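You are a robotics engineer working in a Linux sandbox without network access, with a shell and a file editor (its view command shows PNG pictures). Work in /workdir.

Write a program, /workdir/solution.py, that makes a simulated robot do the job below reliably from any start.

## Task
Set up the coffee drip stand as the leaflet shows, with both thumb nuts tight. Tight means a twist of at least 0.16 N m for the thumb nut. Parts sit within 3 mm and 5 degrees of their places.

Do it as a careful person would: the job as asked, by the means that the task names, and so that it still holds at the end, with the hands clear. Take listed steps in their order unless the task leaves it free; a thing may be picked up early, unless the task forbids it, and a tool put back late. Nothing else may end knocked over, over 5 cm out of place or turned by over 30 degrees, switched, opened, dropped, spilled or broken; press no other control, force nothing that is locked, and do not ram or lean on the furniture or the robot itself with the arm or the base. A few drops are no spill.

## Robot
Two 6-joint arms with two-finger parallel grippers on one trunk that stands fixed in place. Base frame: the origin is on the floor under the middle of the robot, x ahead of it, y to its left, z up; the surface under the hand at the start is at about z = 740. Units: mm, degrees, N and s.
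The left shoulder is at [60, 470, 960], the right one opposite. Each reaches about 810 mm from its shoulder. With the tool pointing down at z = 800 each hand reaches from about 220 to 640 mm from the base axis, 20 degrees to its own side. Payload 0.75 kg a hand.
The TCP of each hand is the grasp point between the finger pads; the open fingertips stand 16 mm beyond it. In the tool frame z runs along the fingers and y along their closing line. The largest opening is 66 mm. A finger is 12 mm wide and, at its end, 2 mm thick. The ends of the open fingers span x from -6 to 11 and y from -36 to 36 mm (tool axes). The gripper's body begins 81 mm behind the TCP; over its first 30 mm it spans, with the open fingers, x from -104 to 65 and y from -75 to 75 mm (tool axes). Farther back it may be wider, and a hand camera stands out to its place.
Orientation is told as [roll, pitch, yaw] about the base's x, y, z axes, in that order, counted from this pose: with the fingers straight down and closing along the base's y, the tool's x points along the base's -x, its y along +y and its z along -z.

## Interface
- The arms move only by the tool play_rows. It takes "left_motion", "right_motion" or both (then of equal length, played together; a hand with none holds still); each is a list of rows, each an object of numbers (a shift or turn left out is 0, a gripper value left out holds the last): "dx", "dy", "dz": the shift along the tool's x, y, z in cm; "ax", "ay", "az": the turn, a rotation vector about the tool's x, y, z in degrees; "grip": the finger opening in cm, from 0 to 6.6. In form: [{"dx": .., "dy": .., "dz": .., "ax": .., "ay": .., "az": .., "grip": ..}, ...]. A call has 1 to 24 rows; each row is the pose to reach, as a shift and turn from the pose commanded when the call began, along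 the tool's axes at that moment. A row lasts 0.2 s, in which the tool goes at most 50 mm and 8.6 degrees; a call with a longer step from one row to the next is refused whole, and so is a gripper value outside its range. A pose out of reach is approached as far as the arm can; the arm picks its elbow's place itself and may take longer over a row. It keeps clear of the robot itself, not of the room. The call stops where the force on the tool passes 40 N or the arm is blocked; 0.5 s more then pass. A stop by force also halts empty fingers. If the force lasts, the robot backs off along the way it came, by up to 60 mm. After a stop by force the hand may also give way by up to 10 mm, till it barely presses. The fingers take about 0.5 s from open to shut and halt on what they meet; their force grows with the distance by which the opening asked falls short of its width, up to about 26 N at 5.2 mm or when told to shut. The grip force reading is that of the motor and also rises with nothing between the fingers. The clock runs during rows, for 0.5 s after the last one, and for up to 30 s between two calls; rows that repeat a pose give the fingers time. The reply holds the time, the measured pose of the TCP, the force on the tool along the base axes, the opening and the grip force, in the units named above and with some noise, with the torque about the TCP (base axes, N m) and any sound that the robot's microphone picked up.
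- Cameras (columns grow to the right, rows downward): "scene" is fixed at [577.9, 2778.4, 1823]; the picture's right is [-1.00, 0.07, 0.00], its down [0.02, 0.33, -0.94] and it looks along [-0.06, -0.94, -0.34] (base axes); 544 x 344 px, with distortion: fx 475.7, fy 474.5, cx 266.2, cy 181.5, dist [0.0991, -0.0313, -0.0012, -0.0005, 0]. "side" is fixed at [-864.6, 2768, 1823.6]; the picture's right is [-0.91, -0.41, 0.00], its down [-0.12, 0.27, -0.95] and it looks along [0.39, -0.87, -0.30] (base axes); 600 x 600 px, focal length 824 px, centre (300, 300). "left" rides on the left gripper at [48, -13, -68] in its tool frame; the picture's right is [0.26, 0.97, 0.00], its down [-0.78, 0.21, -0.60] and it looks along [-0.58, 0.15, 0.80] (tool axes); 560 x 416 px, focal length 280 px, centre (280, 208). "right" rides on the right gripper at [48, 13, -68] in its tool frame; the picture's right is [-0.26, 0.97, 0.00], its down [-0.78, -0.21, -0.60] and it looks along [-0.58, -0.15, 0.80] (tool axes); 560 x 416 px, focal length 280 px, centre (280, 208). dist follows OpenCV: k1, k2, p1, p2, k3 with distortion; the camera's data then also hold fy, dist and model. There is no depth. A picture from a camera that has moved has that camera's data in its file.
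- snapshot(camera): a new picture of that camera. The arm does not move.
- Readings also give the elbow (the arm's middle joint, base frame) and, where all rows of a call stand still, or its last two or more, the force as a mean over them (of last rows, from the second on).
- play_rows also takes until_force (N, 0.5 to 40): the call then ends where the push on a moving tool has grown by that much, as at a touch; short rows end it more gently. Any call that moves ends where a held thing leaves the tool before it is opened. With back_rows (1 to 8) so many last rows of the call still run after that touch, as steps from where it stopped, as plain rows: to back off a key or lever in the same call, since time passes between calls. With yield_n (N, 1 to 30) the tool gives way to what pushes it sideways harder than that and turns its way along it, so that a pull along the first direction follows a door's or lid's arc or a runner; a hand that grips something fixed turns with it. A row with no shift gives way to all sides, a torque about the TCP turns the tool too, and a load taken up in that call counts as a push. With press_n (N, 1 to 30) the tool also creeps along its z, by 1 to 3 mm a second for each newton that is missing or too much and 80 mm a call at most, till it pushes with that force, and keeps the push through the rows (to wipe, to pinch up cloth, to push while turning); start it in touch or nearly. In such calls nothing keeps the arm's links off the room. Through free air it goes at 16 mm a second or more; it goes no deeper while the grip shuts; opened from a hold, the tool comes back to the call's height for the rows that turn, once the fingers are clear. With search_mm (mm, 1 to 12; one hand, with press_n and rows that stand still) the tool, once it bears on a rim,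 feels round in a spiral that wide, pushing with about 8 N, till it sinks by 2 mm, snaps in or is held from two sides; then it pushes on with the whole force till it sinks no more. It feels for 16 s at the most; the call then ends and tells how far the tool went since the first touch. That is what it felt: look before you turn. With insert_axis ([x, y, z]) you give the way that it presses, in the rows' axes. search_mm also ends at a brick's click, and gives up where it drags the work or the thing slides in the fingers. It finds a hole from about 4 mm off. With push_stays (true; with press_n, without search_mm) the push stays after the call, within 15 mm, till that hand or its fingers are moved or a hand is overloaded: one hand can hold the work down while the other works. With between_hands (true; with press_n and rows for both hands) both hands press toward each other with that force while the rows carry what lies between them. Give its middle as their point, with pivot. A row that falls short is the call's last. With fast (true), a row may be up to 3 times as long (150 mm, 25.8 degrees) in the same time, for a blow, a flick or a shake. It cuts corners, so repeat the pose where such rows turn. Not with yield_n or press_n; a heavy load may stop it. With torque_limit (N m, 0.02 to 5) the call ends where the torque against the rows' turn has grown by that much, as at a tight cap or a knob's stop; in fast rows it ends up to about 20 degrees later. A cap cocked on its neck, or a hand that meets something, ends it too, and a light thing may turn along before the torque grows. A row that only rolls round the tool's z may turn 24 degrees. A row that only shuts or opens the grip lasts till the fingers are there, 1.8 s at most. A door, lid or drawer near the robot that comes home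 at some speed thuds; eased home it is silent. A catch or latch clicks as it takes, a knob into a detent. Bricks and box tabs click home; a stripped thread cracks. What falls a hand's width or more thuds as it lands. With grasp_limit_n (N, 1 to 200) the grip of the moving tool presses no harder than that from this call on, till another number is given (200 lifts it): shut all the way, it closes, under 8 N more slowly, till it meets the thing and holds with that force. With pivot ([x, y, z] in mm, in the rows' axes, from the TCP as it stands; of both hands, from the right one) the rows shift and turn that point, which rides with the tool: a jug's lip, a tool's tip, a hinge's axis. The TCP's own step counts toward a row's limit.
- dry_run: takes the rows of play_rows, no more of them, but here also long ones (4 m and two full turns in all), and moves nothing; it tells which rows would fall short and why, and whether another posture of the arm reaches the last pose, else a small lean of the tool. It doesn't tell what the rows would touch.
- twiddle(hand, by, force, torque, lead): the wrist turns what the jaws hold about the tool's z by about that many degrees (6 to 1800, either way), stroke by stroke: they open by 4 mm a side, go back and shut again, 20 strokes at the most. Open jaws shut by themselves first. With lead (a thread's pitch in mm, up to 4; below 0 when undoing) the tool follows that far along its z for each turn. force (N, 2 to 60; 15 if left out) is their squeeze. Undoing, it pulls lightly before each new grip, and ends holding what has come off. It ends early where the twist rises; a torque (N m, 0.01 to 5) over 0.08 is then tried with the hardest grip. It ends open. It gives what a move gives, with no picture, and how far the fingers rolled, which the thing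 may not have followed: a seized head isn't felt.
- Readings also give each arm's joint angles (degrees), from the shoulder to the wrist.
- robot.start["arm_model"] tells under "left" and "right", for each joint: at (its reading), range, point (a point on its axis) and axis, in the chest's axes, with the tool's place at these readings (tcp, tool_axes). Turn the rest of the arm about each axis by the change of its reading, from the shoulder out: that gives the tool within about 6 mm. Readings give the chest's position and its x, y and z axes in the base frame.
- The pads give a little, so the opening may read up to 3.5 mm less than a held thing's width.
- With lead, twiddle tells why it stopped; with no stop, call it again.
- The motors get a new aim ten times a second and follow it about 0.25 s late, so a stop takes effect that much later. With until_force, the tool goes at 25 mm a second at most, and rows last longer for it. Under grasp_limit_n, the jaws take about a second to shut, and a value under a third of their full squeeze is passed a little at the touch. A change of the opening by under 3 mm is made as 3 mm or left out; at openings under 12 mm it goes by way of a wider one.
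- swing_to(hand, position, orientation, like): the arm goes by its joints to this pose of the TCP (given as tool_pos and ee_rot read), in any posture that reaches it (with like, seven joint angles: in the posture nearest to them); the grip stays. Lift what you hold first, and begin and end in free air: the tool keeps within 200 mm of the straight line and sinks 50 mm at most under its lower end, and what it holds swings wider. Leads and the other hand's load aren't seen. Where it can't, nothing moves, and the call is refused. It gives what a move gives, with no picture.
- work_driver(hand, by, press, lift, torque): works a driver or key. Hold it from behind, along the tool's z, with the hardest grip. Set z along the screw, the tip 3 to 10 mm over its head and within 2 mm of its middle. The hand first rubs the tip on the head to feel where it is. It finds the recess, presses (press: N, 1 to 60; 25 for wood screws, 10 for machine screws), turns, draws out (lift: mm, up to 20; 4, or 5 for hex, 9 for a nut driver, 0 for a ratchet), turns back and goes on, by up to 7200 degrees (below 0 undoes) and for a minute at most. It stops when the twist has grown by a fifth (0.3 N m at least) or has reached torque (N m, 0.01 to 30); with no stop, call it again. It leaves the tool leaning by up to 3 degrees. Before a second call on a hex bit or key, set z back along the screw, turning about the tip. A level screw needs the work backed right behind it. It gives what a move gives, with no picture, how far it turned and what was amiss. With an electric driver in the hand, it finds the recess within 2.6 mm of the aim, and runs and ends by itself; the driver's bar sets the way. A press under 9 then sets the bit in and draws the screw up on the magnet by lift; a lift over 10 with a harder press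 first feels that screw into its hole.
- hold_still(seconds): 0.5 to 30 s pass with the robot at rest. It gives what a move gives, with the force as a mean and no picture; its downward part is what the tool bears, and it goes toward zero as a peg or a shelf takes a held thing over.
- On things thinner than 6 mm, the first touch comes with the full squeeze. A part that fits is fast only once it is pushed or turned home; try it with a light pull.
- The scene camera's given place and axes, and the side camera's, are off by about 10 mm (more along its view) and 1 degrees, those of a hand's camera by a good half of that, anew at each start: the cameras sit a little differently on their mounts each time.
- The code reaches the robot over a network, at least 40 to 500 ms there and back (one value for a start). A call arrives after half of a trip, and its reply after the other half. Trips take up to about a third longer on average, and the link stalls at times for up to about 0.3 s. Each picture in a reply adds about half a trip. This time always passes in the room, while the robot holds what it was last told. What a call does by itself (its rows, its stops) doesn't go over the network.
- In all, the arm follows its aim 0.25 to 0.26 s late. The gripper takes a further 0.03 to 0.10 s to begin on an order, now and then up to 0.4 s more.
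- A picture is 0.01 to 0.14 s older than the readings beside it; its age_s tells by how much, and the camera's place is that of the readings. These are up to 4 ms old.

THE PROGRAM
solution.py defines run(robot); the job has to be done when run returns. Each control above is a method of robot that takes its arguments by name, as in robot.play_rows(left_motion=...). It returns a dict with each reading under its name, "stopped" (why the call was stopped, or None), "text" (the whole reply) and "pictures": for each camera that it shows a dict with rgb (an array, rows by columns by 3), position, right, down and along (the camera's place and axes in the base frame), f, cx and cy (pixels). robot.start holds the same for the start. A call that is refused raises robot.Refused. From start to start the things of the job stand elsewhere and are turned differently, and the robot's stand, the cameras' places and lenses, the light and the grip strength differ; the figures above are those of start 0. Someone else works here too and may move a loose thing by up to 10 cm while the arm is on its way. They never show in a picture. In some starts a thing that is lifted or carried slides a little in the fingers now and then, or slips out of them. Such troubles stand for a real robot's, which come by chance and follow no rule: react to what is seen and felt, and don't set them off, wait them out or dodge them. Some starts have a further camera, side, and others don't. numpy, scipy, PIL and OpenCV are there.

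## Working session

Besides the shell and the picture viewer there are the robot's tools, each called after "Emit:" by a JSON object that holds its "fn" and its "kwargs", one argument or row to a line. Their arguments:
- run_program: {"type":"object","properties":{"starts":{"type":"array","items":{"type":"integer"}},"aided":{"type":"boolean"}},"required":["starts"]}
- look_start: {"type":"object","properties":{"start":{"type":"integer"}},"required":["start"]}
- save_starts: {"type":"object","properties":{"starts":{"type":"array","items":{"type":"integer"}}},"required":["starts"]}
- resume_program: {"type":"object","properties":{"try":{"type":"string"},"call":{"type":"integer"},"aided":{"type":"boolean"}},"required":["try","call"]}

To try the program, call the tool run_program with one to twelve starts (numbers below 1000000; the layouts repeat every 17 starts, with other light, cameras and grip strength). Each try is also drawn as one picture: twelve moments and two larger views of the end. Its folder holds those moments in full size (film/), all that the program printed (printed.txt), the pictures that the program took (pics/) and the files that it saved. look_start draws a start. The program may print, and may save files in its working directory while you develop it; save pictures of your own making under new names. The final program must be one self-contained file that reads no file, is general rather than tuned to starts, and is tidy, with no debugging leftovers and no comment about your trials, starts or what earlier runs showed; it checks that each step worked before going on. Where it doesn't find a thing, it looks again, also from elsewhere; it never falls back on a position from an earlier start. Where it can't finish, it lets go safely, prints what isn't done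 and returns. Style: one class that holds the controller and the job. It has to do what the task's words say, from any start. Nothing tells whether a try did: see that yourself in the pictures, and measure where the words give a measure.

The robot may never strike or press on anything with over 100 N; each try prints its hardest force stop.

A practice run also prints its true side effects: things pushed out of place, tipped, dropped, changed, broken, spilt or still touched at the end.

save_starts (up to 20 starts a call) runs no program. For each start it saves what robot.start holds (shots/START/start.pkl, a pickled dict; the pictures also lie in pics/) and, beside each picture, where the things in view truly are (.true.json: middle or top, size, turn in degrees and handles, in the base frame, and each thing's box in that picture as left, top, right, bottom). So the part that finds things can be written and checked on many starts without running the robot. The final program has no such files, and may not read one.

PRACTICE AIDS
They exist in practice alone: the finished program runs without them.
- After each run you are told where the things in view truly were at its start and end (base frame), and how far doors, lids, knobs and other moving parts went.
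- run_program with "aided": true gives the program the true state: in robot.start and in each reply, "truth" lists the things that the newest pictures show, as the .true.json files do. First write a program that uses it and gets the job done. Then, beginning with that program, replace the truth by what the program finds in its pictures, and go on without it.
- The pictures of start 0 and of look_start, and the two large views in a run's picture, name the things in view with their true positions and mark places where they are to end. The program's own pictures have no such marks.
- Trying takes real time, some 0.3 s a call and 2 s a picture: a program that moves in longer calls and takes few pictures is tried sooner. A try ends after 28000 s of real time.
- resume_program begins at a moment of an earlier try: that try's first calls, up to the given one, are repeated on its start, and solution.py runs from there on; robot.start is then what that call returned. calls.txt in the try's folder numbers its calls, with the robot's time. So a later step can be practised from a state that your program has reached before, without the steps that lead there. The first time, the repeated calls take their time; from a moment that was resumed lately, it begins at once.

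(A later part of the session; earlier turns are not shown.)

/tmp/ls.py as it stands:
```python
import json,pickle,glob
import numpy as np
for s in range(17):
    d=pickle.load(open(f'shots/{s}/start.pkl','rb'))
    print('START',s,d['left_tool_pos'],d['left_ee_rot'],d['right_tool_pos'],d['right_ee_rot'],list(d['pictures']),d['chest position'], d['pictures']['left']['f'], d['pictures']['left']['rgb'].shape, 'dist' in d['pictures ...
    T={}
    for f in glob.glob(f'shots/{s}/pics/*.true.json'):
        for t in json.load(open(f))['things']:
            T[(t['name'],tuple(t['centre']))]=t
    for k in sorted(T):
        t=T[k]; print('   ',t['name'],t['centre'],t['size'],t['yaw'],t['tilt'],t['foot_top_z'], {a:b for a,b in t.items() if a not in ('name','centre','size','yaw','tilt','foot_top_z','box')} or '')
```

```bash
cd /workdir; python3 /tmp/ls.py | tail -n +150 | cut -c1-130 | sed 's/\.0//g'
```

```text
    stand post [430, 365, 825] [16, 16, 154] -90 0 [748, 902] 
    stand post [495, 365, 825] [16, 16, 154] -90 0 [748, 902] 
    thumb nut [311, 217, 749] [28, 28, 15] 105 11 [738, 759] 
    thumb nut [404, 215, 755] [28, 28, 15] 147 0 [748, 763] 
START 9 [314.2, 163.3, 1038.5] [0.4, 0.5, 0] [341.4, -93.7, 1010.4] [-0.6, 0.4, 0.1] ['scene', 'right', 'left', 'side'] [-0, 0
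    coffee beaker [462, 267, 785] [58, 58, 75] 90 0 [748, 823] 
    coffee beaker [565, 172, 785] [58, 58, 75] 5 0 [748, 823] 
    coffee brush [370, -410, 787] [18, 18, 78] -90 0 [748, 826] 
    drip grid [601, -443, 762] [188, 82, 36] -76 3 [740, 784] 
    drip pan [626, 329, 757] [196, 90, 18] 134 0 [748, 766] 
    filter cup [480, -333, 777] [56, 56, 58] -90 0 [748, 806] 
    filter cup [555, -241, 777] [56, 56, 58] 105 0 [748, 806] 
    filter lid [340, 340, 761] [58, 58, 26] -100 0 [748, 774] 
    filter lid [458, -444, 761] [58, 58, 26] 141 0 [748, 774] 
    press disc [345, -479, 764] [48, 48, 38] 121 14 [738, 791] 
    press disc [371, -302, 767] [48, 48, 38] 143 0 [748, 786] 
    stand bridge [385, -21, 762] [296, 58, 12] 85 0 [756, 768] 
    stand post [430, 365, 825] [16, 16, 154] -90 0 [748, 902] 
    stand post [495, 365, 825] [16, 16, 154] -90 0 [748, 902] 
    thumb nut [311, 194, 749] [28, 28, 15] 86 11 [739, 759] 
    thumb nut [373, 237, 755] [28, 28, 15] -136 0 [748, 763] 
START 10 [433.9, 303.4, 1024.6] [0.2, 0.7, 0] [347.1, -70.9, 1006.5] [-0.6, 0.4, 0.2] ['scene', 'right', 'left', 'side'] [-0.1, 
    coffee beaker [455, 262, 785] [58, 58, 75] -25 0 [748, 823] 
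    coffee beaker [472, 180, 785] [58, 58, 75] -90 0 [748, 823] 
    coffee brush [370, -410, 787] [18, 18, 78] -90 0 [748, 826] 
    drip grid [638, -368, 766] [188, 82, 36] 114 0 [748, 784] 
    drip pan [637, 328, 757] [196, 90, 18] -59 0 [748, 766] 
    filter cup [480, -333, 777] [56, 56, 58] -90 0 [748, 806] 
    filter cup [480, -245, 777] [56, 56, 58] -90 0 [748, 806] 
    filter lid [335, 267, 761] [58, 58, 26] 175 0 [748, 774] 
    filter lid [482, -440, 761] [58, 58, 26] -147 0 [748, 774] 
    press disc [345, -243, 767] [48, 48, 38] 47 0 [748, 786] 
    press disc [376, -460, 767] [48, 48, 38] -10 0 [748, 786] 
    stand bridge [368, -35, 762] [296, 58, 12] -90 0 [756, 768] 
    stand post [430, 365, 825] [16, 16, 154] -90 0 [748, 902] 
    stand post [495, 365, 825] [16, 16, 154] -90 0 [748, 902] 
    thumb nut [313, 349, 751] [28, 28, 15] -123 47 [732, 771] 
    thumb nut [358, 145, 755] [28, 28, 15] 57 0 [748, 763] 
START 11 [280.3, 75.8, 1088.2] [0.6, 0.3, 0] [332.8, -253, 1049.1] [-0.4, 0.4, 0] ['scene', 'right', 'left', 'side'] [0, 0
    coffee beaker [328, 183, 785] [58, 58, 75] -13 0 [748, 823] 
    coffee beaker [460, 164, 785] [58, 58, 75] -17 0 [748, 823] 
    coffee brush [370, -510, 787] [18, 18, 78] -90 0 [748, 826] 
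    drip grid [647, -491, 762] [188, 82, 36] 176 3 [740, 784] 
    drip pan [638, 197, 757] [196, 90, 18] 72 0 [748, 766] 
    filter cup [480, -345, 777] [56, 56, 58] -90 0 [748, 806] 
    filter cup [573, -396, 777] [56, 56, 58] 97 0 [748, 806] 
    filter lid [354, 275, 761] [58, 58, 26] -62 0 [748, 774] 
    filter lid [390, -425, 761] [58, 58, 26] -90 0 [748, 774] 
    press disc [313, -344, 766] [48, 48, 38] -100 20 [738, 793] 
    press disc [485, -420, 767] [48, 48, 38] 53 0 [748, 786] 
    stand bridge [368, -135, 762] [296, 58, 12] -90 0 [756, 768] 
    stand post [430, 265, 825] [16, 16, 154] -90 0 [748, 902] 
    stand post [495, 265, 825] [16, 16, 154] -90 0 [748, 902] 
    thumb nut [361, 112, 755] [28, 28, 15] -133 0 [748, 763] 
    thumb nut [605, -87, 755] [28, 28, 15] 173 0 [748, 763] 
START 12 [397.6, 297, 1050.1] [0.3, 0.5, 0] [349.8, -48.3, 962.9] [-0.7, 0.5, 0.2] ['scene', 'right', 'left', 'side'] [-0.1, 0
    coffee beaker [522, 230, 785] [58, 58, 75] -90 0 [748, 823] 
    coffee beaker [522, 320, 785] [58, 58, 75] -90 0 [748, 823] 
    coffee brush [420, -360, 787] [18, 18, 78] -90 0 [748, 826] 
    drip grid [675, -334, 762] [188, 82, 36] -30 3 [740, 784] 
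    drip pan [689, 324, 757] [196, 90, 18] 22 0 [748, 766] 
    filter cup [556, -180, 777] [56, 56, 58] 89 0 [748, 806] 
    filter cup [635, -188, 777] [56, 56, 58] 150 0 [748, 806] 
    filter lid [413, -257, 761] [58, 58, 26] 135 0 [748, 774] 
    filter lid [413, 226, 761] [58, 58, 26] 12 0 [748, 774] 
    press disc [380, -172, 767] [48, 48, 38] 1 0 [748, 786] 
    press disc [504, -377, 767] [48, 48, 38] 175 0 [748, 786] 
    stand bridge [418, 15, 762] [296, 58, 12] -90 0 [756, 768] 
    stand post [480, 415, 825] [16, 16, 154] -90 0 [748, 902] 
    stand post [545, 415, 825] [16, 16, 154] -90 0 [748, 902] 
    thumb nut [363, 309, 752] [28, 28, 15] 43 49 [732, 771] 
    thumb nut [650, 95, 755] [28, 28, 15] 74 0 [748, 763] 
START 13 [296.5, 194.9, 1093] [0.4, 0.4, 0.1] [284.4, -56.1, 1054.4] [-0.7, 0.3, 0.1] ['scene', 'right', 'left', 'side'] [0.2, 0
    coffee beaker [352, 413, 782] [58, 58, 75] 82 15 [737, 827] 
    coffee beaker [455, 215, 785] [58, 58, 75] -84 0 [748, 823] 
    coffee brush [370, -410, 787] [18, 18, 78] -90 0 [748, 826] 
    drip grid [588, -325, 766] [188, 82, 36] -90 0 [748, 784] 
    drip pan [626, 350, 757] [196, 90, 18] -170 0 [748, 766] 
    filter cup [480, -245, 777] [56, 56, 58] -90 0 [748, 806] 
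    filter cup [485, -319, 777] [56, 56, 58] 5 0 [748, 806] 
    filter lid [378, 300, 761] [58, 58, 26] -90 0 [748, 774] 
    filter lid [390, -325, 761] [58, 58, 26] -90 0 [748, 774] 
    press disc [380, -251, 767] [48, 48, 38] 1 0 [748, 786] 
    press disc [440, -472, 766] [48, 48, 38] -63 20 [737, 795] 
    stand bridge [368, -35, 762] [296, 58, 12] -90 0 [756, 768] 
    stand post [430, 365, 825] [16, 16, 154] -90 0 [748, 902] 
    stand post [495, 365, 825] [16, 16, 154] -90 0 [748, 902] 
    thumb nut [357, 155, 755] [28, 28, 15] -27 0 [748, 763] 
    thumb nut [445, 294, 755] [28, 28, 15] -35 0 [748, 763] 
START 14 [349.7, 229.7, 1008.9] [0.3, 0.4, -0.1] [347.6, -63.5, 963.5] [-0.6, 0.5, 0.2] ['scene', 'right', 'left', 'side'] [-0, 
    coffee beaker [376, 290, 785] [58, 58, 75] -100 0 [748, 823] 
    coffee beaker [656, 220, 782] [58, 58, 75] 8 17 [737, 828] 
    coffee brush [370, -410, 787] [18, 18, 78] -90 0 [748, 826] 
    drip grid [588, -325, 766] [188, 82, 36] -90 0 [748, 784] 
    drip pan [590, 387, 757] [196, 90, 18] 93 0 [748, 766] 
    filter cup [480, -245, 777] [56, 56, 58] -90 0 [748, 806] 
    filter cup [546, -485, 773] [56, 56, 58] 31 15 [734, 811] 
    filter lid [356, 375, 761] [58, 58, 26] 96 0 [748, 774] 
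    filter lid [395, -345, 761] [58, 58, 26] 96 0 [748, 774] 
    press disc [332, -254, 767] [48, 48, 38] 153 0 [748, 786] 
    press disc [470, -321, 767] [48, 48, 38] -162 0 [748, 786] 
    stand bridge [368, -35, 762] [296, 58, 12] -90 0 [756, 768] 
    stand post [430, 365, 825] [16, 16, 154] -90 0 [748, 902] 
    stand post [495, 365, 825] [16, 16, 154] -90 0 [748, 902] 
    thumb nut [328, 185, 755] [28, 28, 15] -8 0 [748, 763] 
    thumb nut [581, 227, 755] [28, 28, 15] -26 0 [748, 763] 
START 15 [306.6, 177.5, 1066.7] [0.5, 0.4, 0] [345.8, -76.1, 1023.1] [-0.6, 0.5, 0.1] ['scene', 'right', 'left', 'side'] [-0.1, 
    coffee beaker [472, 180, 785] [58, 58, 75] -90 0 [748, 823] 
    coffee beaker [472, 270, 785] [58, 58, 75] -90 0 [748, 823] 
    coffee brush [370, -410, 787] [18, 18, 78] -90 0 [748, 826] 
    drip grid [652, -390, 762] [188, 82, 36] -41 3 [740, 784] 
    drip pan [601, 320, 757] [196, 90, 18] 103 0 [748, 766] 
    filter cup [475, -256, 777] [56, 56, 58] 19 0 [748, 806] 
    filter cup [480, -333, 777] [56, 56, 58] -90 0 [748, 806] 
    filter lid [368, -330, 761] [58, 58, 26] 5 0 [748, 774] 
    filter lid [378, 300, 761] [58, 58, 26] -90 0 [748, 774] 
    press disc [390, -240, 767] [48, 48, 38] -90 0 [748, 786] 
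    press disc [432, -421, 767] [48, 48, 38] -54 0 [748, 786] 
    stand bridge [368, -35, 762] [296, 58, 12] -90 0 [756, 768] 
    stand post [430, 365, 825] [16, 16, 154] -90 0 [748, 902] 
    stand post [495, 365, 825] [16, 16, 154] -90 0 [748, 902] 
    thumb nut [314, 151, 753] [28, 28, 15] -99 61 [734, 771] 
    thumb nut [383, 218, 755] [28, 28, 15] -9 0 [748, 763] 
START 16 [432.2, 377.6, 990.9] [0.3, 0.7, 0] [280.6, -73, 1068.8] [-0.6, 0.4, 0] ['scene', 'right', 'left', 'side'] [0.1, 0.
    coffee beaker [522, 230, 785] [58, 58, 75] -90 0 [748, 823] 
    coffee beaker [556, 346, 785] [58, 58, 75] 59 0 [748, 823] 
    coffee brush [420, -360, 787] [18, 18, 78] -90 0 [748, 826] 
    drip grid [686, -359, 762] [188, 82, 36] -90 3 [740, 784] 
    drip pan [683, 362, 757] [196, 90, 18] -77 0 [748, 766] 
    filter cup [545, -270, 777] [56, 56, 58] 99 0 [748, 806] 
    filter cup [618, -182, 777] [56, 56, 58] -15 0 [748, 806] 
    filter lid [421, 305, 761] [58, 58, 26] -102 0 [748, 774] 
    filter lid [504, -421, 760] [58, 58, 26] 148 18 [735, 784] 
    prep board [530, 15, 755] [860, 320, 30] -90 0 [740, 770] 
    press disc [509, -180, 767] [48, 48, 38] -108 0 [748, 786] 
    stand bridge [418, 15, 762] [296, 58, 12] -90 0 [756, 768] 
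    stand post [480, 415, 825] [16, 16, 154] -90 0 [748, 902] 
    stand post [545, 415, 825] [16, 16, 154] -90 0 [748, 902] 
    thumb nut [363, 374, 751] [28, 28, 15] -64 46 [732, 771] 
    thumb nut [430, 213, 755] [28, 28, 15] -90 0 [748, 763] 
```

```bash
cd /workdir; mkdir -p v; cat > /tmp/m.py <<'E'
import pickle,numpy as np
from PIL import Image
d=pickle.load(open('shots/0/start.pkl','rb'))
im=Image.fromarray(d['pictures']['right']['rgb']).rotate(180).resize((1120,832),Image.LANCZOS)
im2=Image.fromarray(d['pictures']['left']['rgb']).rotate(180).resize((1120,832),Image.LANCZOS)
im.save('v/a.png');im2.save('v/b.png')
E
python3 /tmp/m.py
```

```text
(no output)
```

View /workdir/v/a.png

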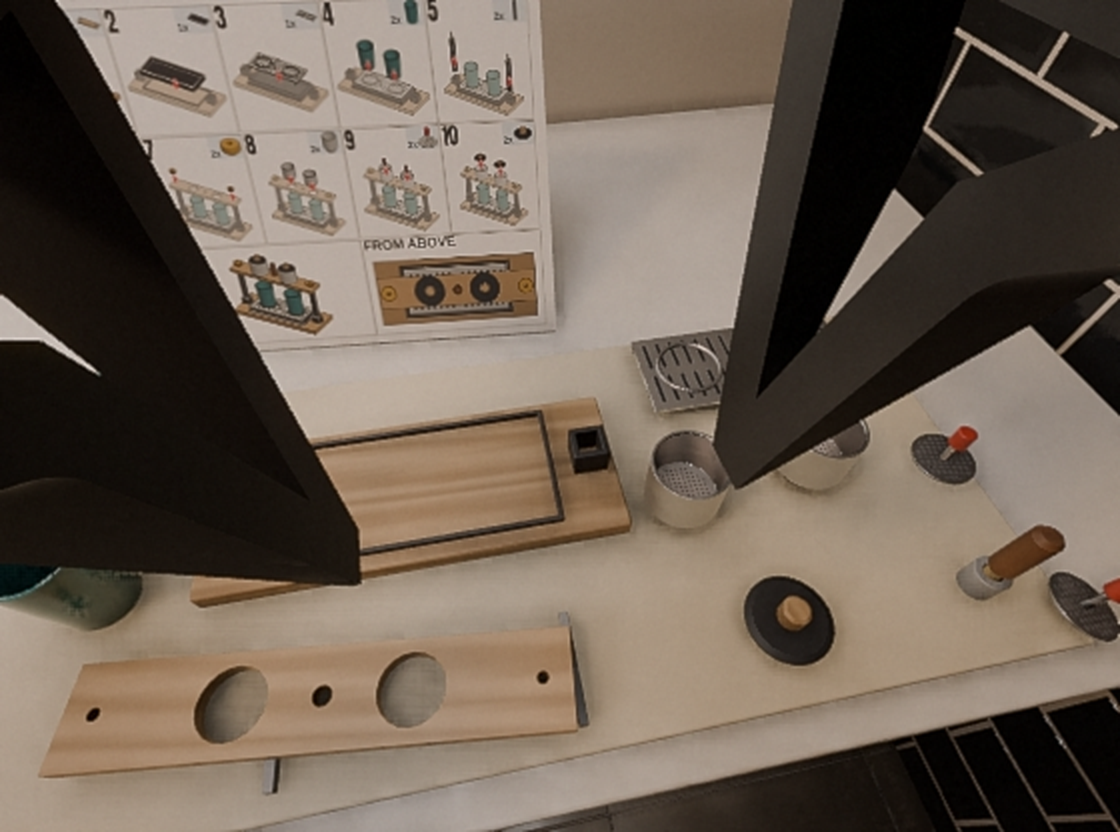

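View /workdir/v/b.png

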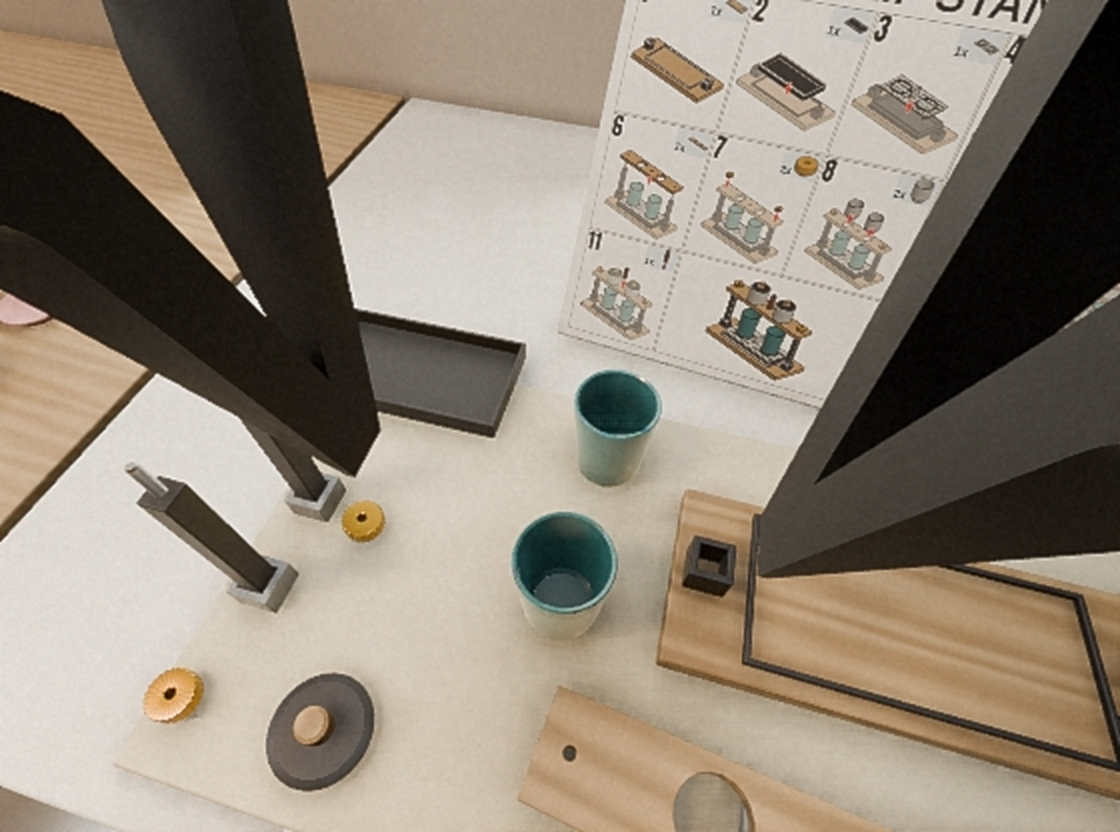

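Emit:
{"fn": "look_start", "kwargs": {
  "start": 4
}}

```text
t: 0.0
left_tool_pos: [372.1, 191.4, 1011.5]
left_ee_rot: [0.5, 0.5, -0.1]
left_ft_force: [-0.6, -0.7, 0.2]
left_ft_torque: [0.01, -0.03, -0.03]
left_width: 65.9
left_finger_force: 0.1
left_joint angles: [41.7, 12.3, 0.0, 83.2, 0.0, 85.2, 41.6]
left_elbow: [151.0, 389.0, 1240.1]
right_tool_pos: [337.2, -106.3, 991.9]
right_ee_rot: [-0.6, 0.5, 0.1]
right_ft_force: [-0.1, -0.2, -0.1]
right_ft_torque: [-0.01, -0.01, 0.07]
right_width: 65.9
right_finger_force: 0.0
right_joint angles: [52.6, 20.6, 0.0, 74.7, 0.1, 85.4, 52.5]
right_elbow: [158.0, -342.0, 1220.1]
chest position: [0.0, 0.0, 960.1]
chest axes: [[1.0, 0.0, 0.0], [0.0, 1.0, 0.0], [0.0, 0.0, 1.0]]
pictures: runs/002_start4/pics/000_scene.png, runs/002_start4/pics/000_right.png, runs/002_start4/pics/000_left.png, runs/002_start4/pics/000_side.png
```

```bash
cd /workdir; cat > /tmp/m.py <<'E'
import pickle,numpy as np
from PIL import Image
W=Image.new('RGB',(560*4,416*4))
k=0
for s in [1,2,3,4,5,6,7,8]:
    d=pickle.load(open(f'shots/{s}/start.pkl','rb'))
    for c in ['left','right']:
        W.paste(Image.fromarray(d['pictures'][c]['rgb']).rotate(180),((k%4)*560,(k//4)*416)); k+=1
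W.save('v/a.png')
E
python3 /tmp/m.py; pip list 2>/dev/null; which gcc g++ cc clang
```

```text
which: no gcc in (/usr/local/sbin:/usr/local/bin:/usr/sbin:/usr/bin:/sbin:/bin)
which: no g++ in (/usr/local/sbin:/usr/local/bin:/usr/sbin:/usr/bin:/sbin:/bin)
which: no cc in (/usr/local/sbin:/usr/local/bin:/usr/sbin:/usr/bin:/sbin:/bin)
which: no clang in (/usr/local/sbin:/usr/local/bin:/usr/sbin:/usr/bin:/sbin:/bin)
```

View /workdir/v/a.png

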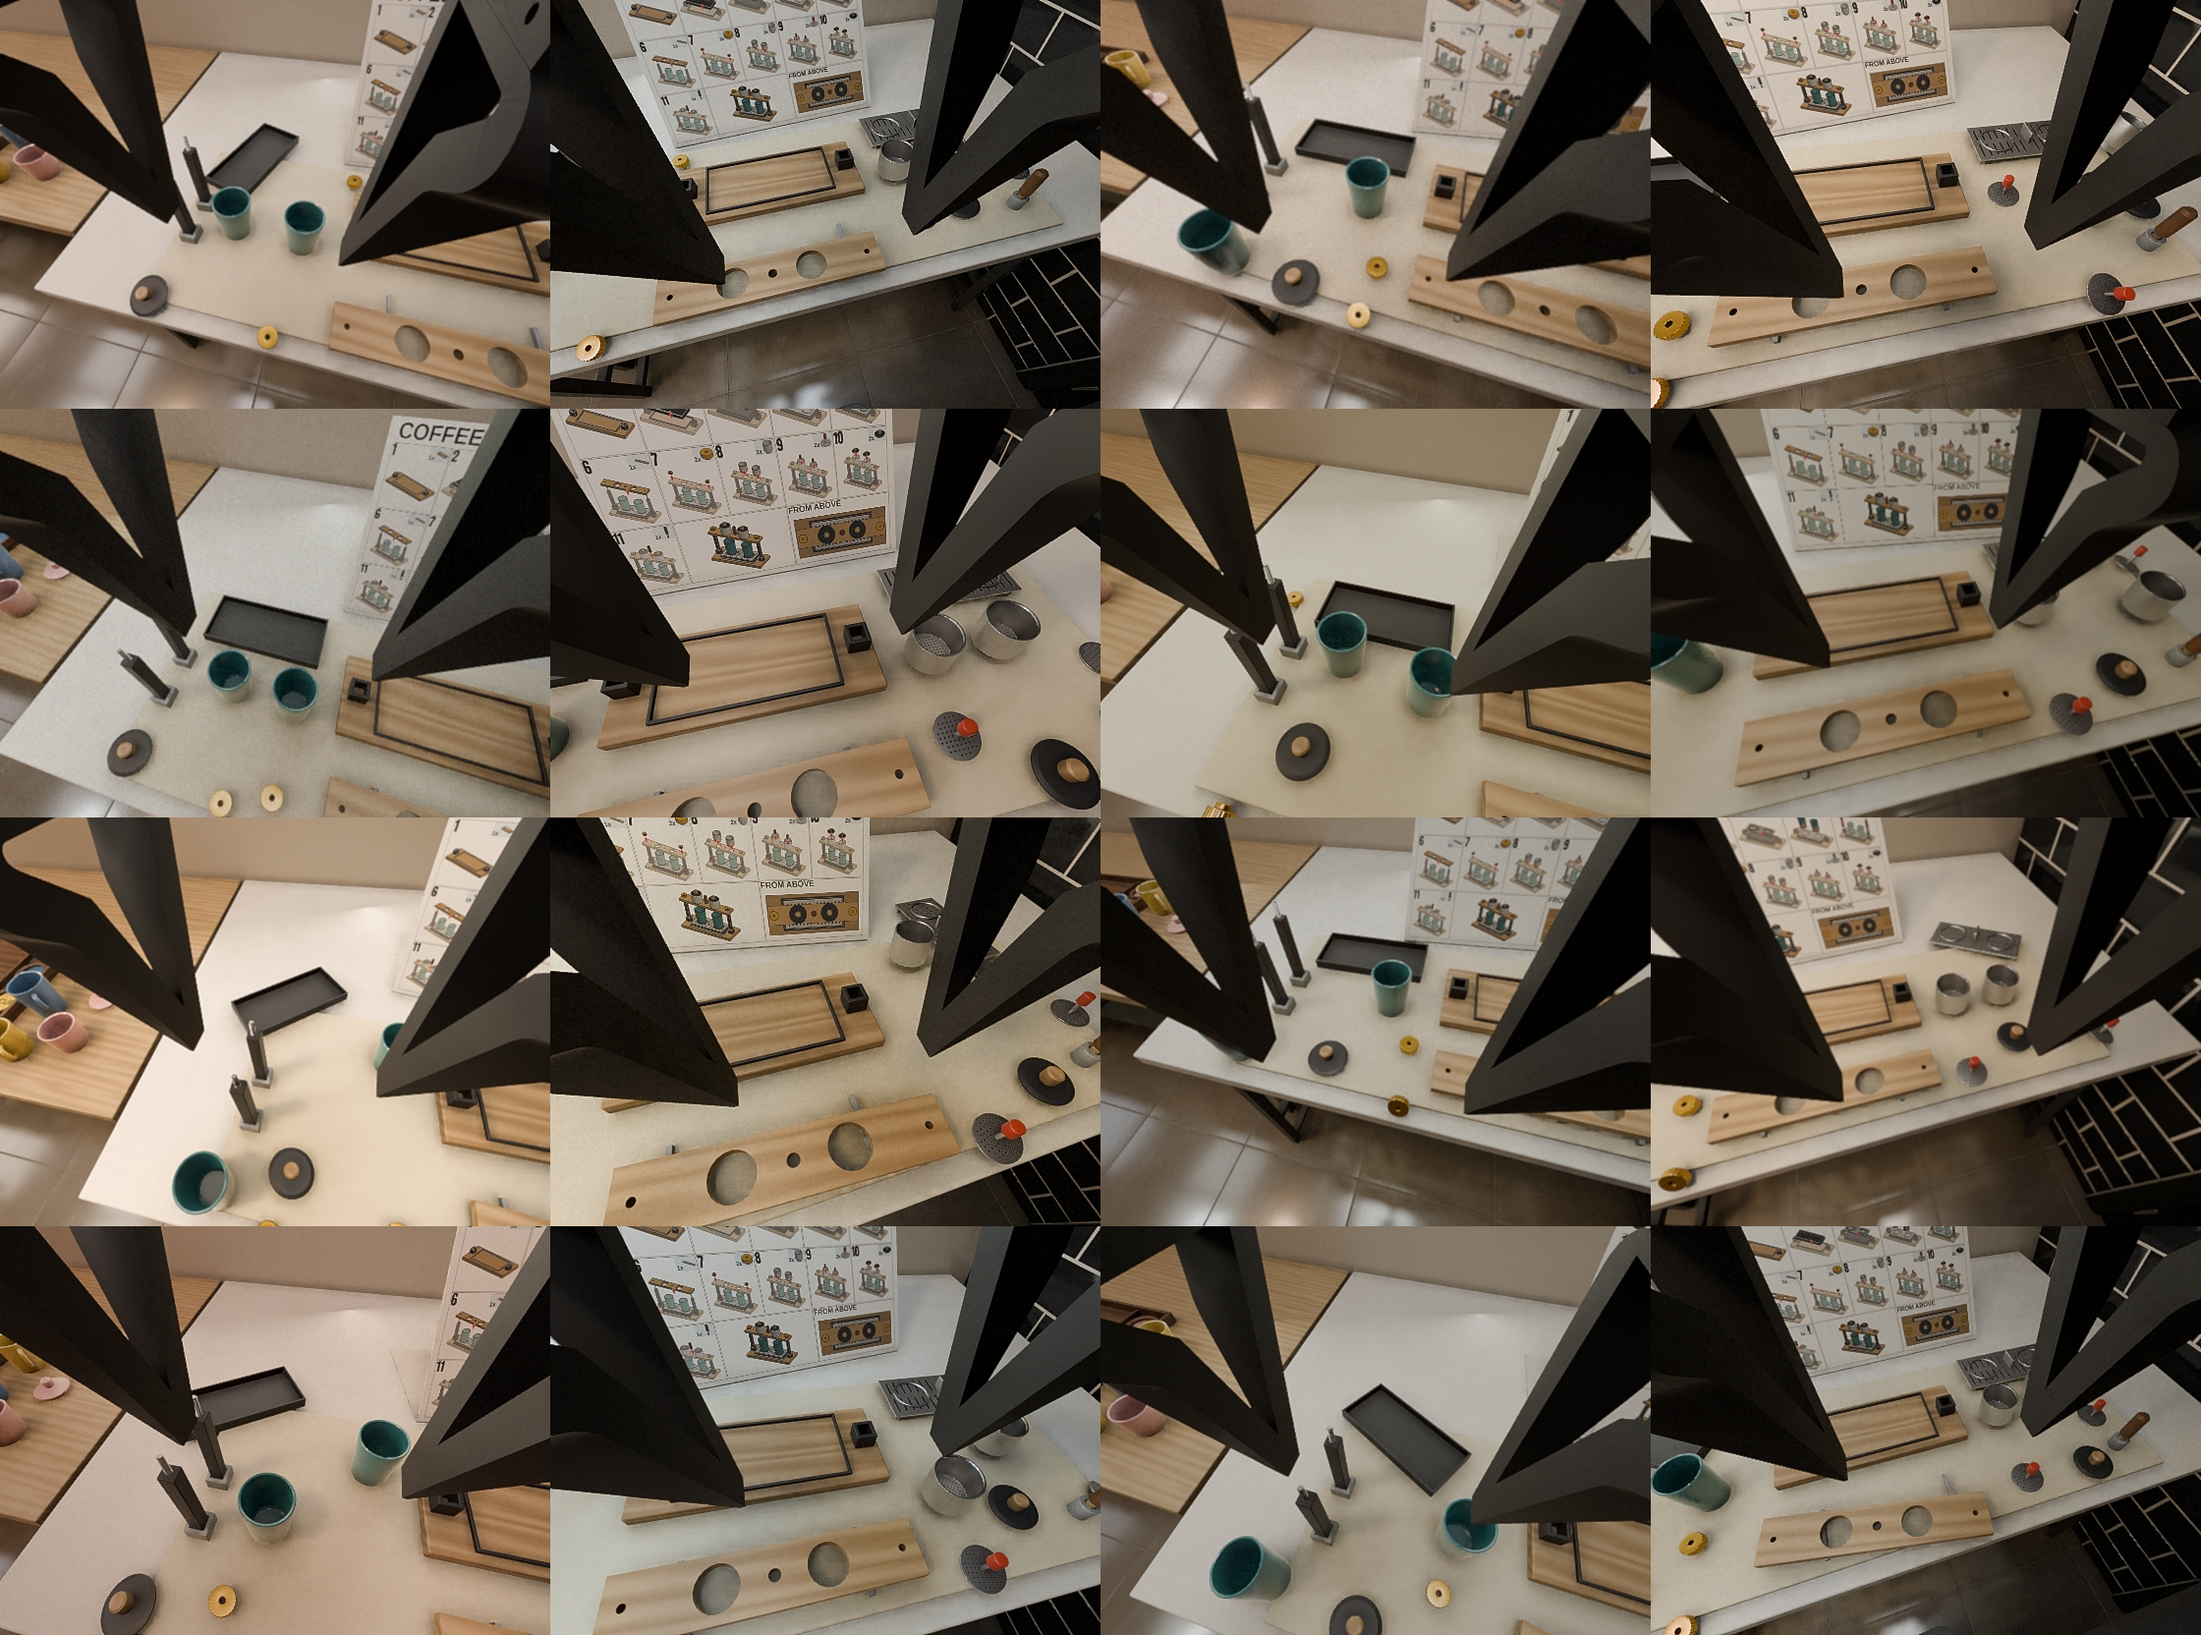

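```bash
cd /workdir; mkdir -p dev; cat > dev/exlib.py <<'E'
import numpy as np, pickle, time, json
from scipy.spatial.transform import Rotation as Rot
R0=np.diag([-1.,1,-1])
def rpy(r,p,y): return Rot.from_euler('xyz',[r,p,y],degrees=True).as_matrix()@R0
class Ex:
    def __init__(s,robot):
        s.r=robot; s.last=robot.start; s.log=[]
        s.cmd={h:(np.array(robot.start[h+'_tool_pos'],float),rpy(*robot.start[h+'_ee_rot'])) for h in('left','right')}
        s.rec('start',robot.start)
    def rec(s,tag,rep):
        s.last=rep
        s.log.append((tag,{h:(s.cmd[h][0].copy(),s.cmd[h][1].copy()) for h in s.cmd},rep))
    def rows(s,h,p,R,step=40,ang=7,n=None):
        p0,Rc=s.cmd[h]
        d=Rc.T@(np.array(p,float)-p0); rv=Rot.from_matrix(Rc.T@R).as_rotvec(degrees=True)
        n=n or max(1,int(np.ceil(max(np.linalg.norm(d)/step,np.linalg.norm(rv)/ang))))
        return [dict(zip(('dx','dy','dz','ax','ay','az'),map(float,np.r_[d/10,rv]*(i+1)/n))) for i in range(n)]
    def move(s,h,p,R=None,grip=None,hold=2,step=40,ang=7,**kw):
        R=s.cmd[h][1] if R is None else R
        rows=s.rows(h,p,R,step,ang)
        if len(rows)>24-hold:
            p0,Rc=s.cmd[h]
            s.move(h,(p0+np.array(p))/2,Rc@Rot.from_rotvec(Rot.from_matrix(Rc.T@R).as_rotvec()/2).as_matrix(),grip,0,step,ang,**kw)
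            return s.move(h,p,R,grip,hold,step,ang,**kw)
        rows+=[dict(rows[-1]) for _ in range(hold)]
        if grip is not None:
            for r in rows:r['grip']=grip/10
        rep=s.r.play_rows(**{h+'_motion':rows},**kw)
        s.cmd[h]=(np.array(p,float),R)
        s.rec('move '+h,rep)
        print(h,'cmd',np.round(p,1),'got',rep[h+'_tool_pos'],rep[h+'_ee_rot'],'F',rep[h+'_ft_force'],'w',rep[h+'_width'],rep['stopped'],'t',rep['t'])
        return rep
    def snap(s,h):
        rep=s.r.snapshot(camera=h); s.rec('snap '+h,rep); return rep
    def save(s,name='log.pkl'):
        pickle.dump(s.log,open(name,'wb'))
E
cat > dev/ex1.py <<'E'
def run(robot):
    e=Ex(robot)
    try:
        t0=time.time()
        rep=e.move('left',[353,300,1047],rpy(0,0,0)); print(rep['text'], list(rep), list(rep['pictures'] or []))
        rep=e.move('right',[480,-40,980],rpy(0,-35,0)); 
        rep=e.snap('right'); print(rep['text'], list(rep), list(rep['pictures'] or []))
        for p in ([560,-60,1000],[560,60,1000],[560,60,900],[560,-60,900]):
            e.move('right',p,rpy(0,-40,0)); e.snap('right')
        e.move('right',[420,-20,920],rpy(0,0,0)); e.snap('right')
        e.move('right',[420,-20,920],rpy(0,0,0),grip=0,hold=4); e.snap('right')
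        e.move('right',[420,-20,920],rpy(0,25,0),grip=0,hold=4); e.snap('right')
        rep=robot.dry_run(right_motion=[dict(dx=-40,dy=0,dz=10)]); print(rep)
        print(time.time()-t0)
    finally: e.save()
E
cat dev/exlib.py dev/ex1.py > solution.py
```

```text
(no output)
```

Emit:
{"fn": "run_program", "kwargs": {
  "starts": [3],
  "aided": true
}}

```text
start 3: the program ran to its end; ended at 17 s after 18 calls; force stops 0; side effects: none; picture: runs/003_start3/film.png
truly, at the start (base frame, mm): drip pan middle [532.0, 305.0, 757.0], turned -90.0 degrees; drip grid middle [538.0, -275.0, 766.0], turned -90.0 degrees; stand bridge middle [318.0, 15.0, 762.0], turned -90.0 degrees; coffee brush middle [320.0, -360.0, 787.0], turned -90.0 degrees; coffee beaker middle [422.0, 230.0, 785.0], turned -90.0 degrees; filter cup middle [430.0, -195.0, 777.0], turned -90.0 degrees; press disc middle [340.0, -190.0, 767.0], turned -90.0 degrees; filter lid middle [288.0, -271.0, 761.0], turned -55.0 degrees; stand post middle [380.0, 415.0, 825.0], turned -90.0 degrees; coffee beaker middle [422.0, 320.0, 785.0], turned -90.0 degrees; filter cup middle [430.0, -283.0, 777.0], turned -90.0 degrees; press disc middle [383.0, -404.0, 767.0], turned -161.0 degrees; filter lid middle [299.0, 422.0, 761.0], turned -107.0 degrees; stand post middle [445.0, 415.0, 825.0], turned -90.0 degrees; thumb nut middle [282.0, 283.0, 755.0], turned 145.0 degrees; thumb nut middle [305.0, 226.0, 755.0], turned 39.0 degrees
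truly, at the end (base frame, mm): drip pan middle [532.0, 305.0, 757.0], turned -90.0 degrees; drip grid middle [538.0, -275.0, 766.0], turned -90.0 degrees; stand bridge middle [318.0, 15.0, 762.0], turned -90.0 degrees; coffee brush middle [320.0, -360.0, 787.0], turned -90.0 degrees; coffee beaker middle [422.0, 230.0, 785.0], turned -90.0 degrees; filter cup middle [430.0, -195.0, 777.0], turned -90.0 degrees; press disc middle [340.0, -190.0, 767.0], turned -90.0 degrees; filter lid middle [288.0, -271.0, 761.0], turned -55.0 degrees; stand post middle [380.0, 415.0, 825.0], turned -90.0 degrees; coffee beaker middle [422.0, 320.0, 785.0], turned -90.0 degrees; filter cup middle [430.0, -283.0, 777.0], turned -90.0 degrees; press disc middle [383.0, -404.0, 767.0], turned -161.0 degrees; filter lid middle [299.0, 422.0, 761.0], turned -107.0 degrees; stand post middle [445.0, 415.0, 825.0], turned -90.0 degrees; thumb nut middle [282.0, 283.0, 755.0], turned 145.0 degrees; thumb nut middle [305.0, 226.0, 755.0], turned 39.0 degrees
osture reaches the last pose from here)', 'right hand would fall short': 'row 1 (row 1: the arm is stretched; short by 373.0 mm and 0.0 degrees; no clear posture reaches the last pose from here)', 'truth': [{'name': 'drip pan', 'centre': [532.0, 305.0, 757.0], 'size': [196.0, 90.0, 18.0], 'yaw': -90.0, 'tilt': 0, 'foot_top_z': [748.0, 766.0]}, {'name': 'drip grid', 'centre': [538.0, -275.0, 766.0], 'size': [188.0, 82.0, 36.0], 'yaw': -90.0, 'tilt': 0, 'foot_top_z': [748.0, 784.0]}, {'name': 'stand bridge', 'centre': [318.0, 15.0, 762.0], 'size': [296.0, 58.0, 12.0], 'yaw': -90.0, 'tilt': 0, 'foot_top_z': [756.0, 768.0]}, {'name': 'coffee brush', 'centre': [320.0, -360.0, 787.0], 'size': [18.0, 18.0, 78.0], 'yaw': -90.0, 'tilt': 0, 'foot_top_z':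 [748.0, 826.0]}, {'name': 'coffee beaker', 'centre': [422.0, 230.0, 785.0], 'size': [58.0, 58.0, 75.0], 'yaw': -90.0, 'tilt': 0, 'foot_top_z': [748.0, 823.0]}, {'name': 'filter cup', 'centre': [430.0, -195.0, 777.0], 'size': [56.0, 56.0, 58.0], 'yaw': -90.0, 'tilt': 0, 'foot_top_z': [748.0, 806.0]}, {'name': 'press disc', 'centre': [340.0, -190.0, 767.0], 'size': [48.0, 48.0, 38.0], 'yaw': -90.0, 'tilt': 0, 'foot_top_z': [748.0, 786.0]}, {'name': 'filter lid', 'centre': [288.0, -271.0, 761.0], 'size': [58.0, 58.0, 26.0], 'yaw': -55.0, 'tilt': 0, 'foot_top_z': [748.0, 774.0]}, {'name': 'stand post', 'centre': [380.0, 415.0, 825.0], 'size': [16.0, 16.0, 154.0], 'yaw': -90.0, 'tilt': 0, 'foot_top_z': [748.0, 902.0]}, {'name': 'coffee beaker', 'centre': [422.0, 320.0, 785.0], 'size': [58.0, 58.0, 75.0], 'yaw': -90.0, 'tilt': 0, 'foot_top_z': [748.0, 823.0]}, {'name': 'filter cup', 'centre': [430.0, -283.0, 777.0], 'size': [56.0, 56.0, 58.0], 'yaw': -90.0, 'tilt': 0, 'foot_top_z': [748.0, 806.0]}, {'name': 'press disc', 'centre': [383.0, -404.0, 767.0], 'size': [48.0, 48.0, 38.0], 'yaw': -161.0, 'tilt': 0, 'foot_top_z': [748.0, 786.0]}, {'name': 'filter lid', 'centre': [299.0, 422.0, 761.0], 'size': [58.0, 58.0, 26.0], 'yaw': -107.0, 'tilt': 0, 'foot_top_z': [748.0, 774.0]}, {'name': 'stand post', 'centre': [445.0, 415.0, 825.0], 'size': [16.0, 16.0, 154.0], 'yaw': -90.0, 'tilt': 0, 'foot_top_z': [748.0, 902.0]}, {'name': 'thumb nut', 'centre': [282.0, 283.0, 755.0], 'size': [28.0, 28.0, 15.0], 'yaw': 145.0, 'tilt': 0, 'foot_top_z': [748.0, 763.0]}, {'name': 'thumb nut', 'centre': [305.0, 226.0, 755.0], 'size': [28.0, 28.0, 15.0], 'yaw': 39.0, 'tilt': 0, 'foot_top_z': [748.0, 763.0]}], 'pictures': {}}
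22.376537322998047
```

```bash
cd /workdir; ls runs/003_start3 runs/003_start3/pics; cut -c1-220 runs/003_start3/printed.txt; cat runs/003_start3/calls.txt | cut -c1-200 | head -8
```

```text
runs/003_start3:
calls.txt
film
film.png
log.pkl
pics
printed.txt
solution.py

runs/003_start3/pics:
000_left.json
000_left.png
000_right.json
000_right.png
000_scene.json
000_scene.png
000_side.json
000_side.png
003_right.json
003_right.png
006_right.json
006_right.png
008_right.json
008_right.png
010_right.json
010_right.png
012_right.json
012_right.png
015_right.json
015_right.png
017_right.json
017_right.png
019_right.json
019_right.png
left cmd [ 353  300 1047] got [355.1, 299.4, 1041.9] [0.5, 1.0, 0.0] F [5.9, -4.9, 2.6] w 66.1 None t 1.6
t: 1.6
left_tool_pos: [355.1, 299.4, 1041.9]
left_ee_rot: [0.5, 1.0, 0.0]
left_ft_force: [5.9, -4.9, 2.6]
left_mean force: [6.33, -3.69, 2.36]
left_ft_torque: [0.13, 0.14, 0.02]
left_width: 66.1
left_finger_force: 0.0
left_joint angles: [30.0, -2.7, 0.0, 96.7, 0.1, 87.2, 29.9]
left_elbow: [99.0, 446.9, 1261.9]
right_tool_pos: [349.5, -51.8, 995.6]
right_ee_rot: [-0.6, 0.5, 0.2]
right_ft_force: [2.0, 2.1, 1.0]
right_mean force: [1.18, 1.49, 0.61]
right_ft_torque: [-0.02, -0.01, 0.02]
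right_width: 66.1
right_finger_force: 0.1
right_joint angles: [55.2, 32.6, 0.0, 54.5, 0.1, 93.7, 55.0]
right_elbow: [181.0, -295.9, 1181.0]
left joints allow a turn about the tool's z of: [200.0, -140.0]
chest position: [0.1, -0.0, 960.0]
chest axes: [[1.0, 0.0, 0.0], [0.0, 1.0, 0.0], [0.0, 0.0, 1.0]] ['stopped', 'text', 't', 'left_tool_pos', 'left_ee_rot', 'left_ft_force', 'left_mean force', 'left_ft_torque', 'left_width', 'left_finger_force', 'left_join
right cmd [480 -40 980] got [479.1, -40.1, 991.3] [1.1, -35.3, -0.3] F [1.4, 2.3, 3.6] w 66.1 None t 3.8
taken ['stopped', 'text', 'taken', 'truth', 'pictures'] ['right']
right cmd [ 560  -60 1000] got [558.1, -60.0, 1003.0] [0.7, -39.8, -0.2] F [-11.6, -11.7, -2.9] w 66.1 None t 5.4
right cmd [ 560   60 1000] got [561.7, -34.3, 1000.7] [0.4, -39.9, -0.4] F [1.3, 1.8, 0.6] w 66.1 None t 6.6
right cmd [560  60 900] got [558.2, -35.1, 893.5] [-0.6, -39.0, 0.4] F [-6.3, -7.5, -1.1] w 66.1 None t 8.3
right cmd [560 -60 900] got [557.3, -149.6, 882.2] [-0.8, -38.5, 0.7] F [8.5, 7.5, -2.4] w 66.1 None t 9.9
right cmd [420 -20 920] got [420.0, -114.0, 915.9] [0.1, 0.2, -0.1] F [-4.3, -4.3, -2.2] w 66.1 None t 12.2
right cmd [420 -20 920] got [419.6, -113.7, 917.4] [0.0, 0.4, -0.1] F [-3.1, -3.8, -1.5] w 0.0 None t 14.3
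right cmd [420 -20 920] got [419.5, -111.4, 923.6] [0.5, 24.8, 0.3] F [-12.7, -10.4, -2.2] w 0.0 None t 16.5
{'stopped': None, 'text': 'right hand would fall short: row 1 (row 1: the arm is stretched; short by 373.0 mm and 0.0 degrees; no clear posture reaches the last pose from here)', 'right hand would fall short': 'row 1 (ro
22.376537322998047
1 1.6 s play_rows
2 3.8 s play_rows
3 3.8 s snapshot
4 5.4 s play_rows
5 5.5 s snapshot
6 6.6 s play_rows
7 6.7 s snapshot
8 8.3 s play_rows
```

```bash
cd /workdir; cat > /tmp/m.py <<'E'
import pickle,numpy as np
from PIL import Image
L=pickle.load(open('runs/003_start3/log.pkl','rb'))
print(L[6][2]['text'][:1500])
W=Image.new('RGB',(560*3,416*3))
k=0
for tag,cmd,rep in L:
    if tag.startswith('snap'):
        W.paste(Image.fromarray(rep['pictures']['right']['rgb']).rotate(180),((k%3)*560,(k//3)*416)); k+=1
W.save('v/a.png')
E
python3 /tmp/m.py
```

```text
t: 6.6
left_tool_pos: [354.7, 299.9, 1041.8]
left_ee_rot: [0.5, 1.0, 0.0]
left_ft_force: [4.0, -3.1, 1.0]
left_ft_torque: [0.1, 0.07, 0.04]
left_width: 66.1
left_finger_force: 0.1
left_joint angles: [29.9, -2.8, 0.0, 96.9, 0.1, 87.1, 29.9]
left_elbow: [99.1, 448.0, 1262.9]
right_tool_pos: [561.7, -34.3, 1000.7]
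right_ee_rot: [0.4, -39.9, -0.4]
right_ft_force: [1.3, 1.8, 0.6]
right_ft_torque: [-0.09, 0.08, -0.09]
right_width: 66.1
right_finger_force: 0.1
right_joint angles: [49.4, 58.3, 0.0, 14.9, -29.5, 79.7, 47.8]
right_elbow: [247.1, -253.1, 1067.0]
right hand out of reach, approached as far as the arm can: row 1 (row 1: the arm is stretched; short by 13.0 mm and 0.0 degrees)
right joints allow a turn about the tool's z of: [130.0, -220.0]
chest position: [0.1, -0.0, 960.0]
chest axes: [[1.0, 0.0, 0.0], [0.0, 1.0, 0.0], [0.0, 0.0, 1.0]]
```

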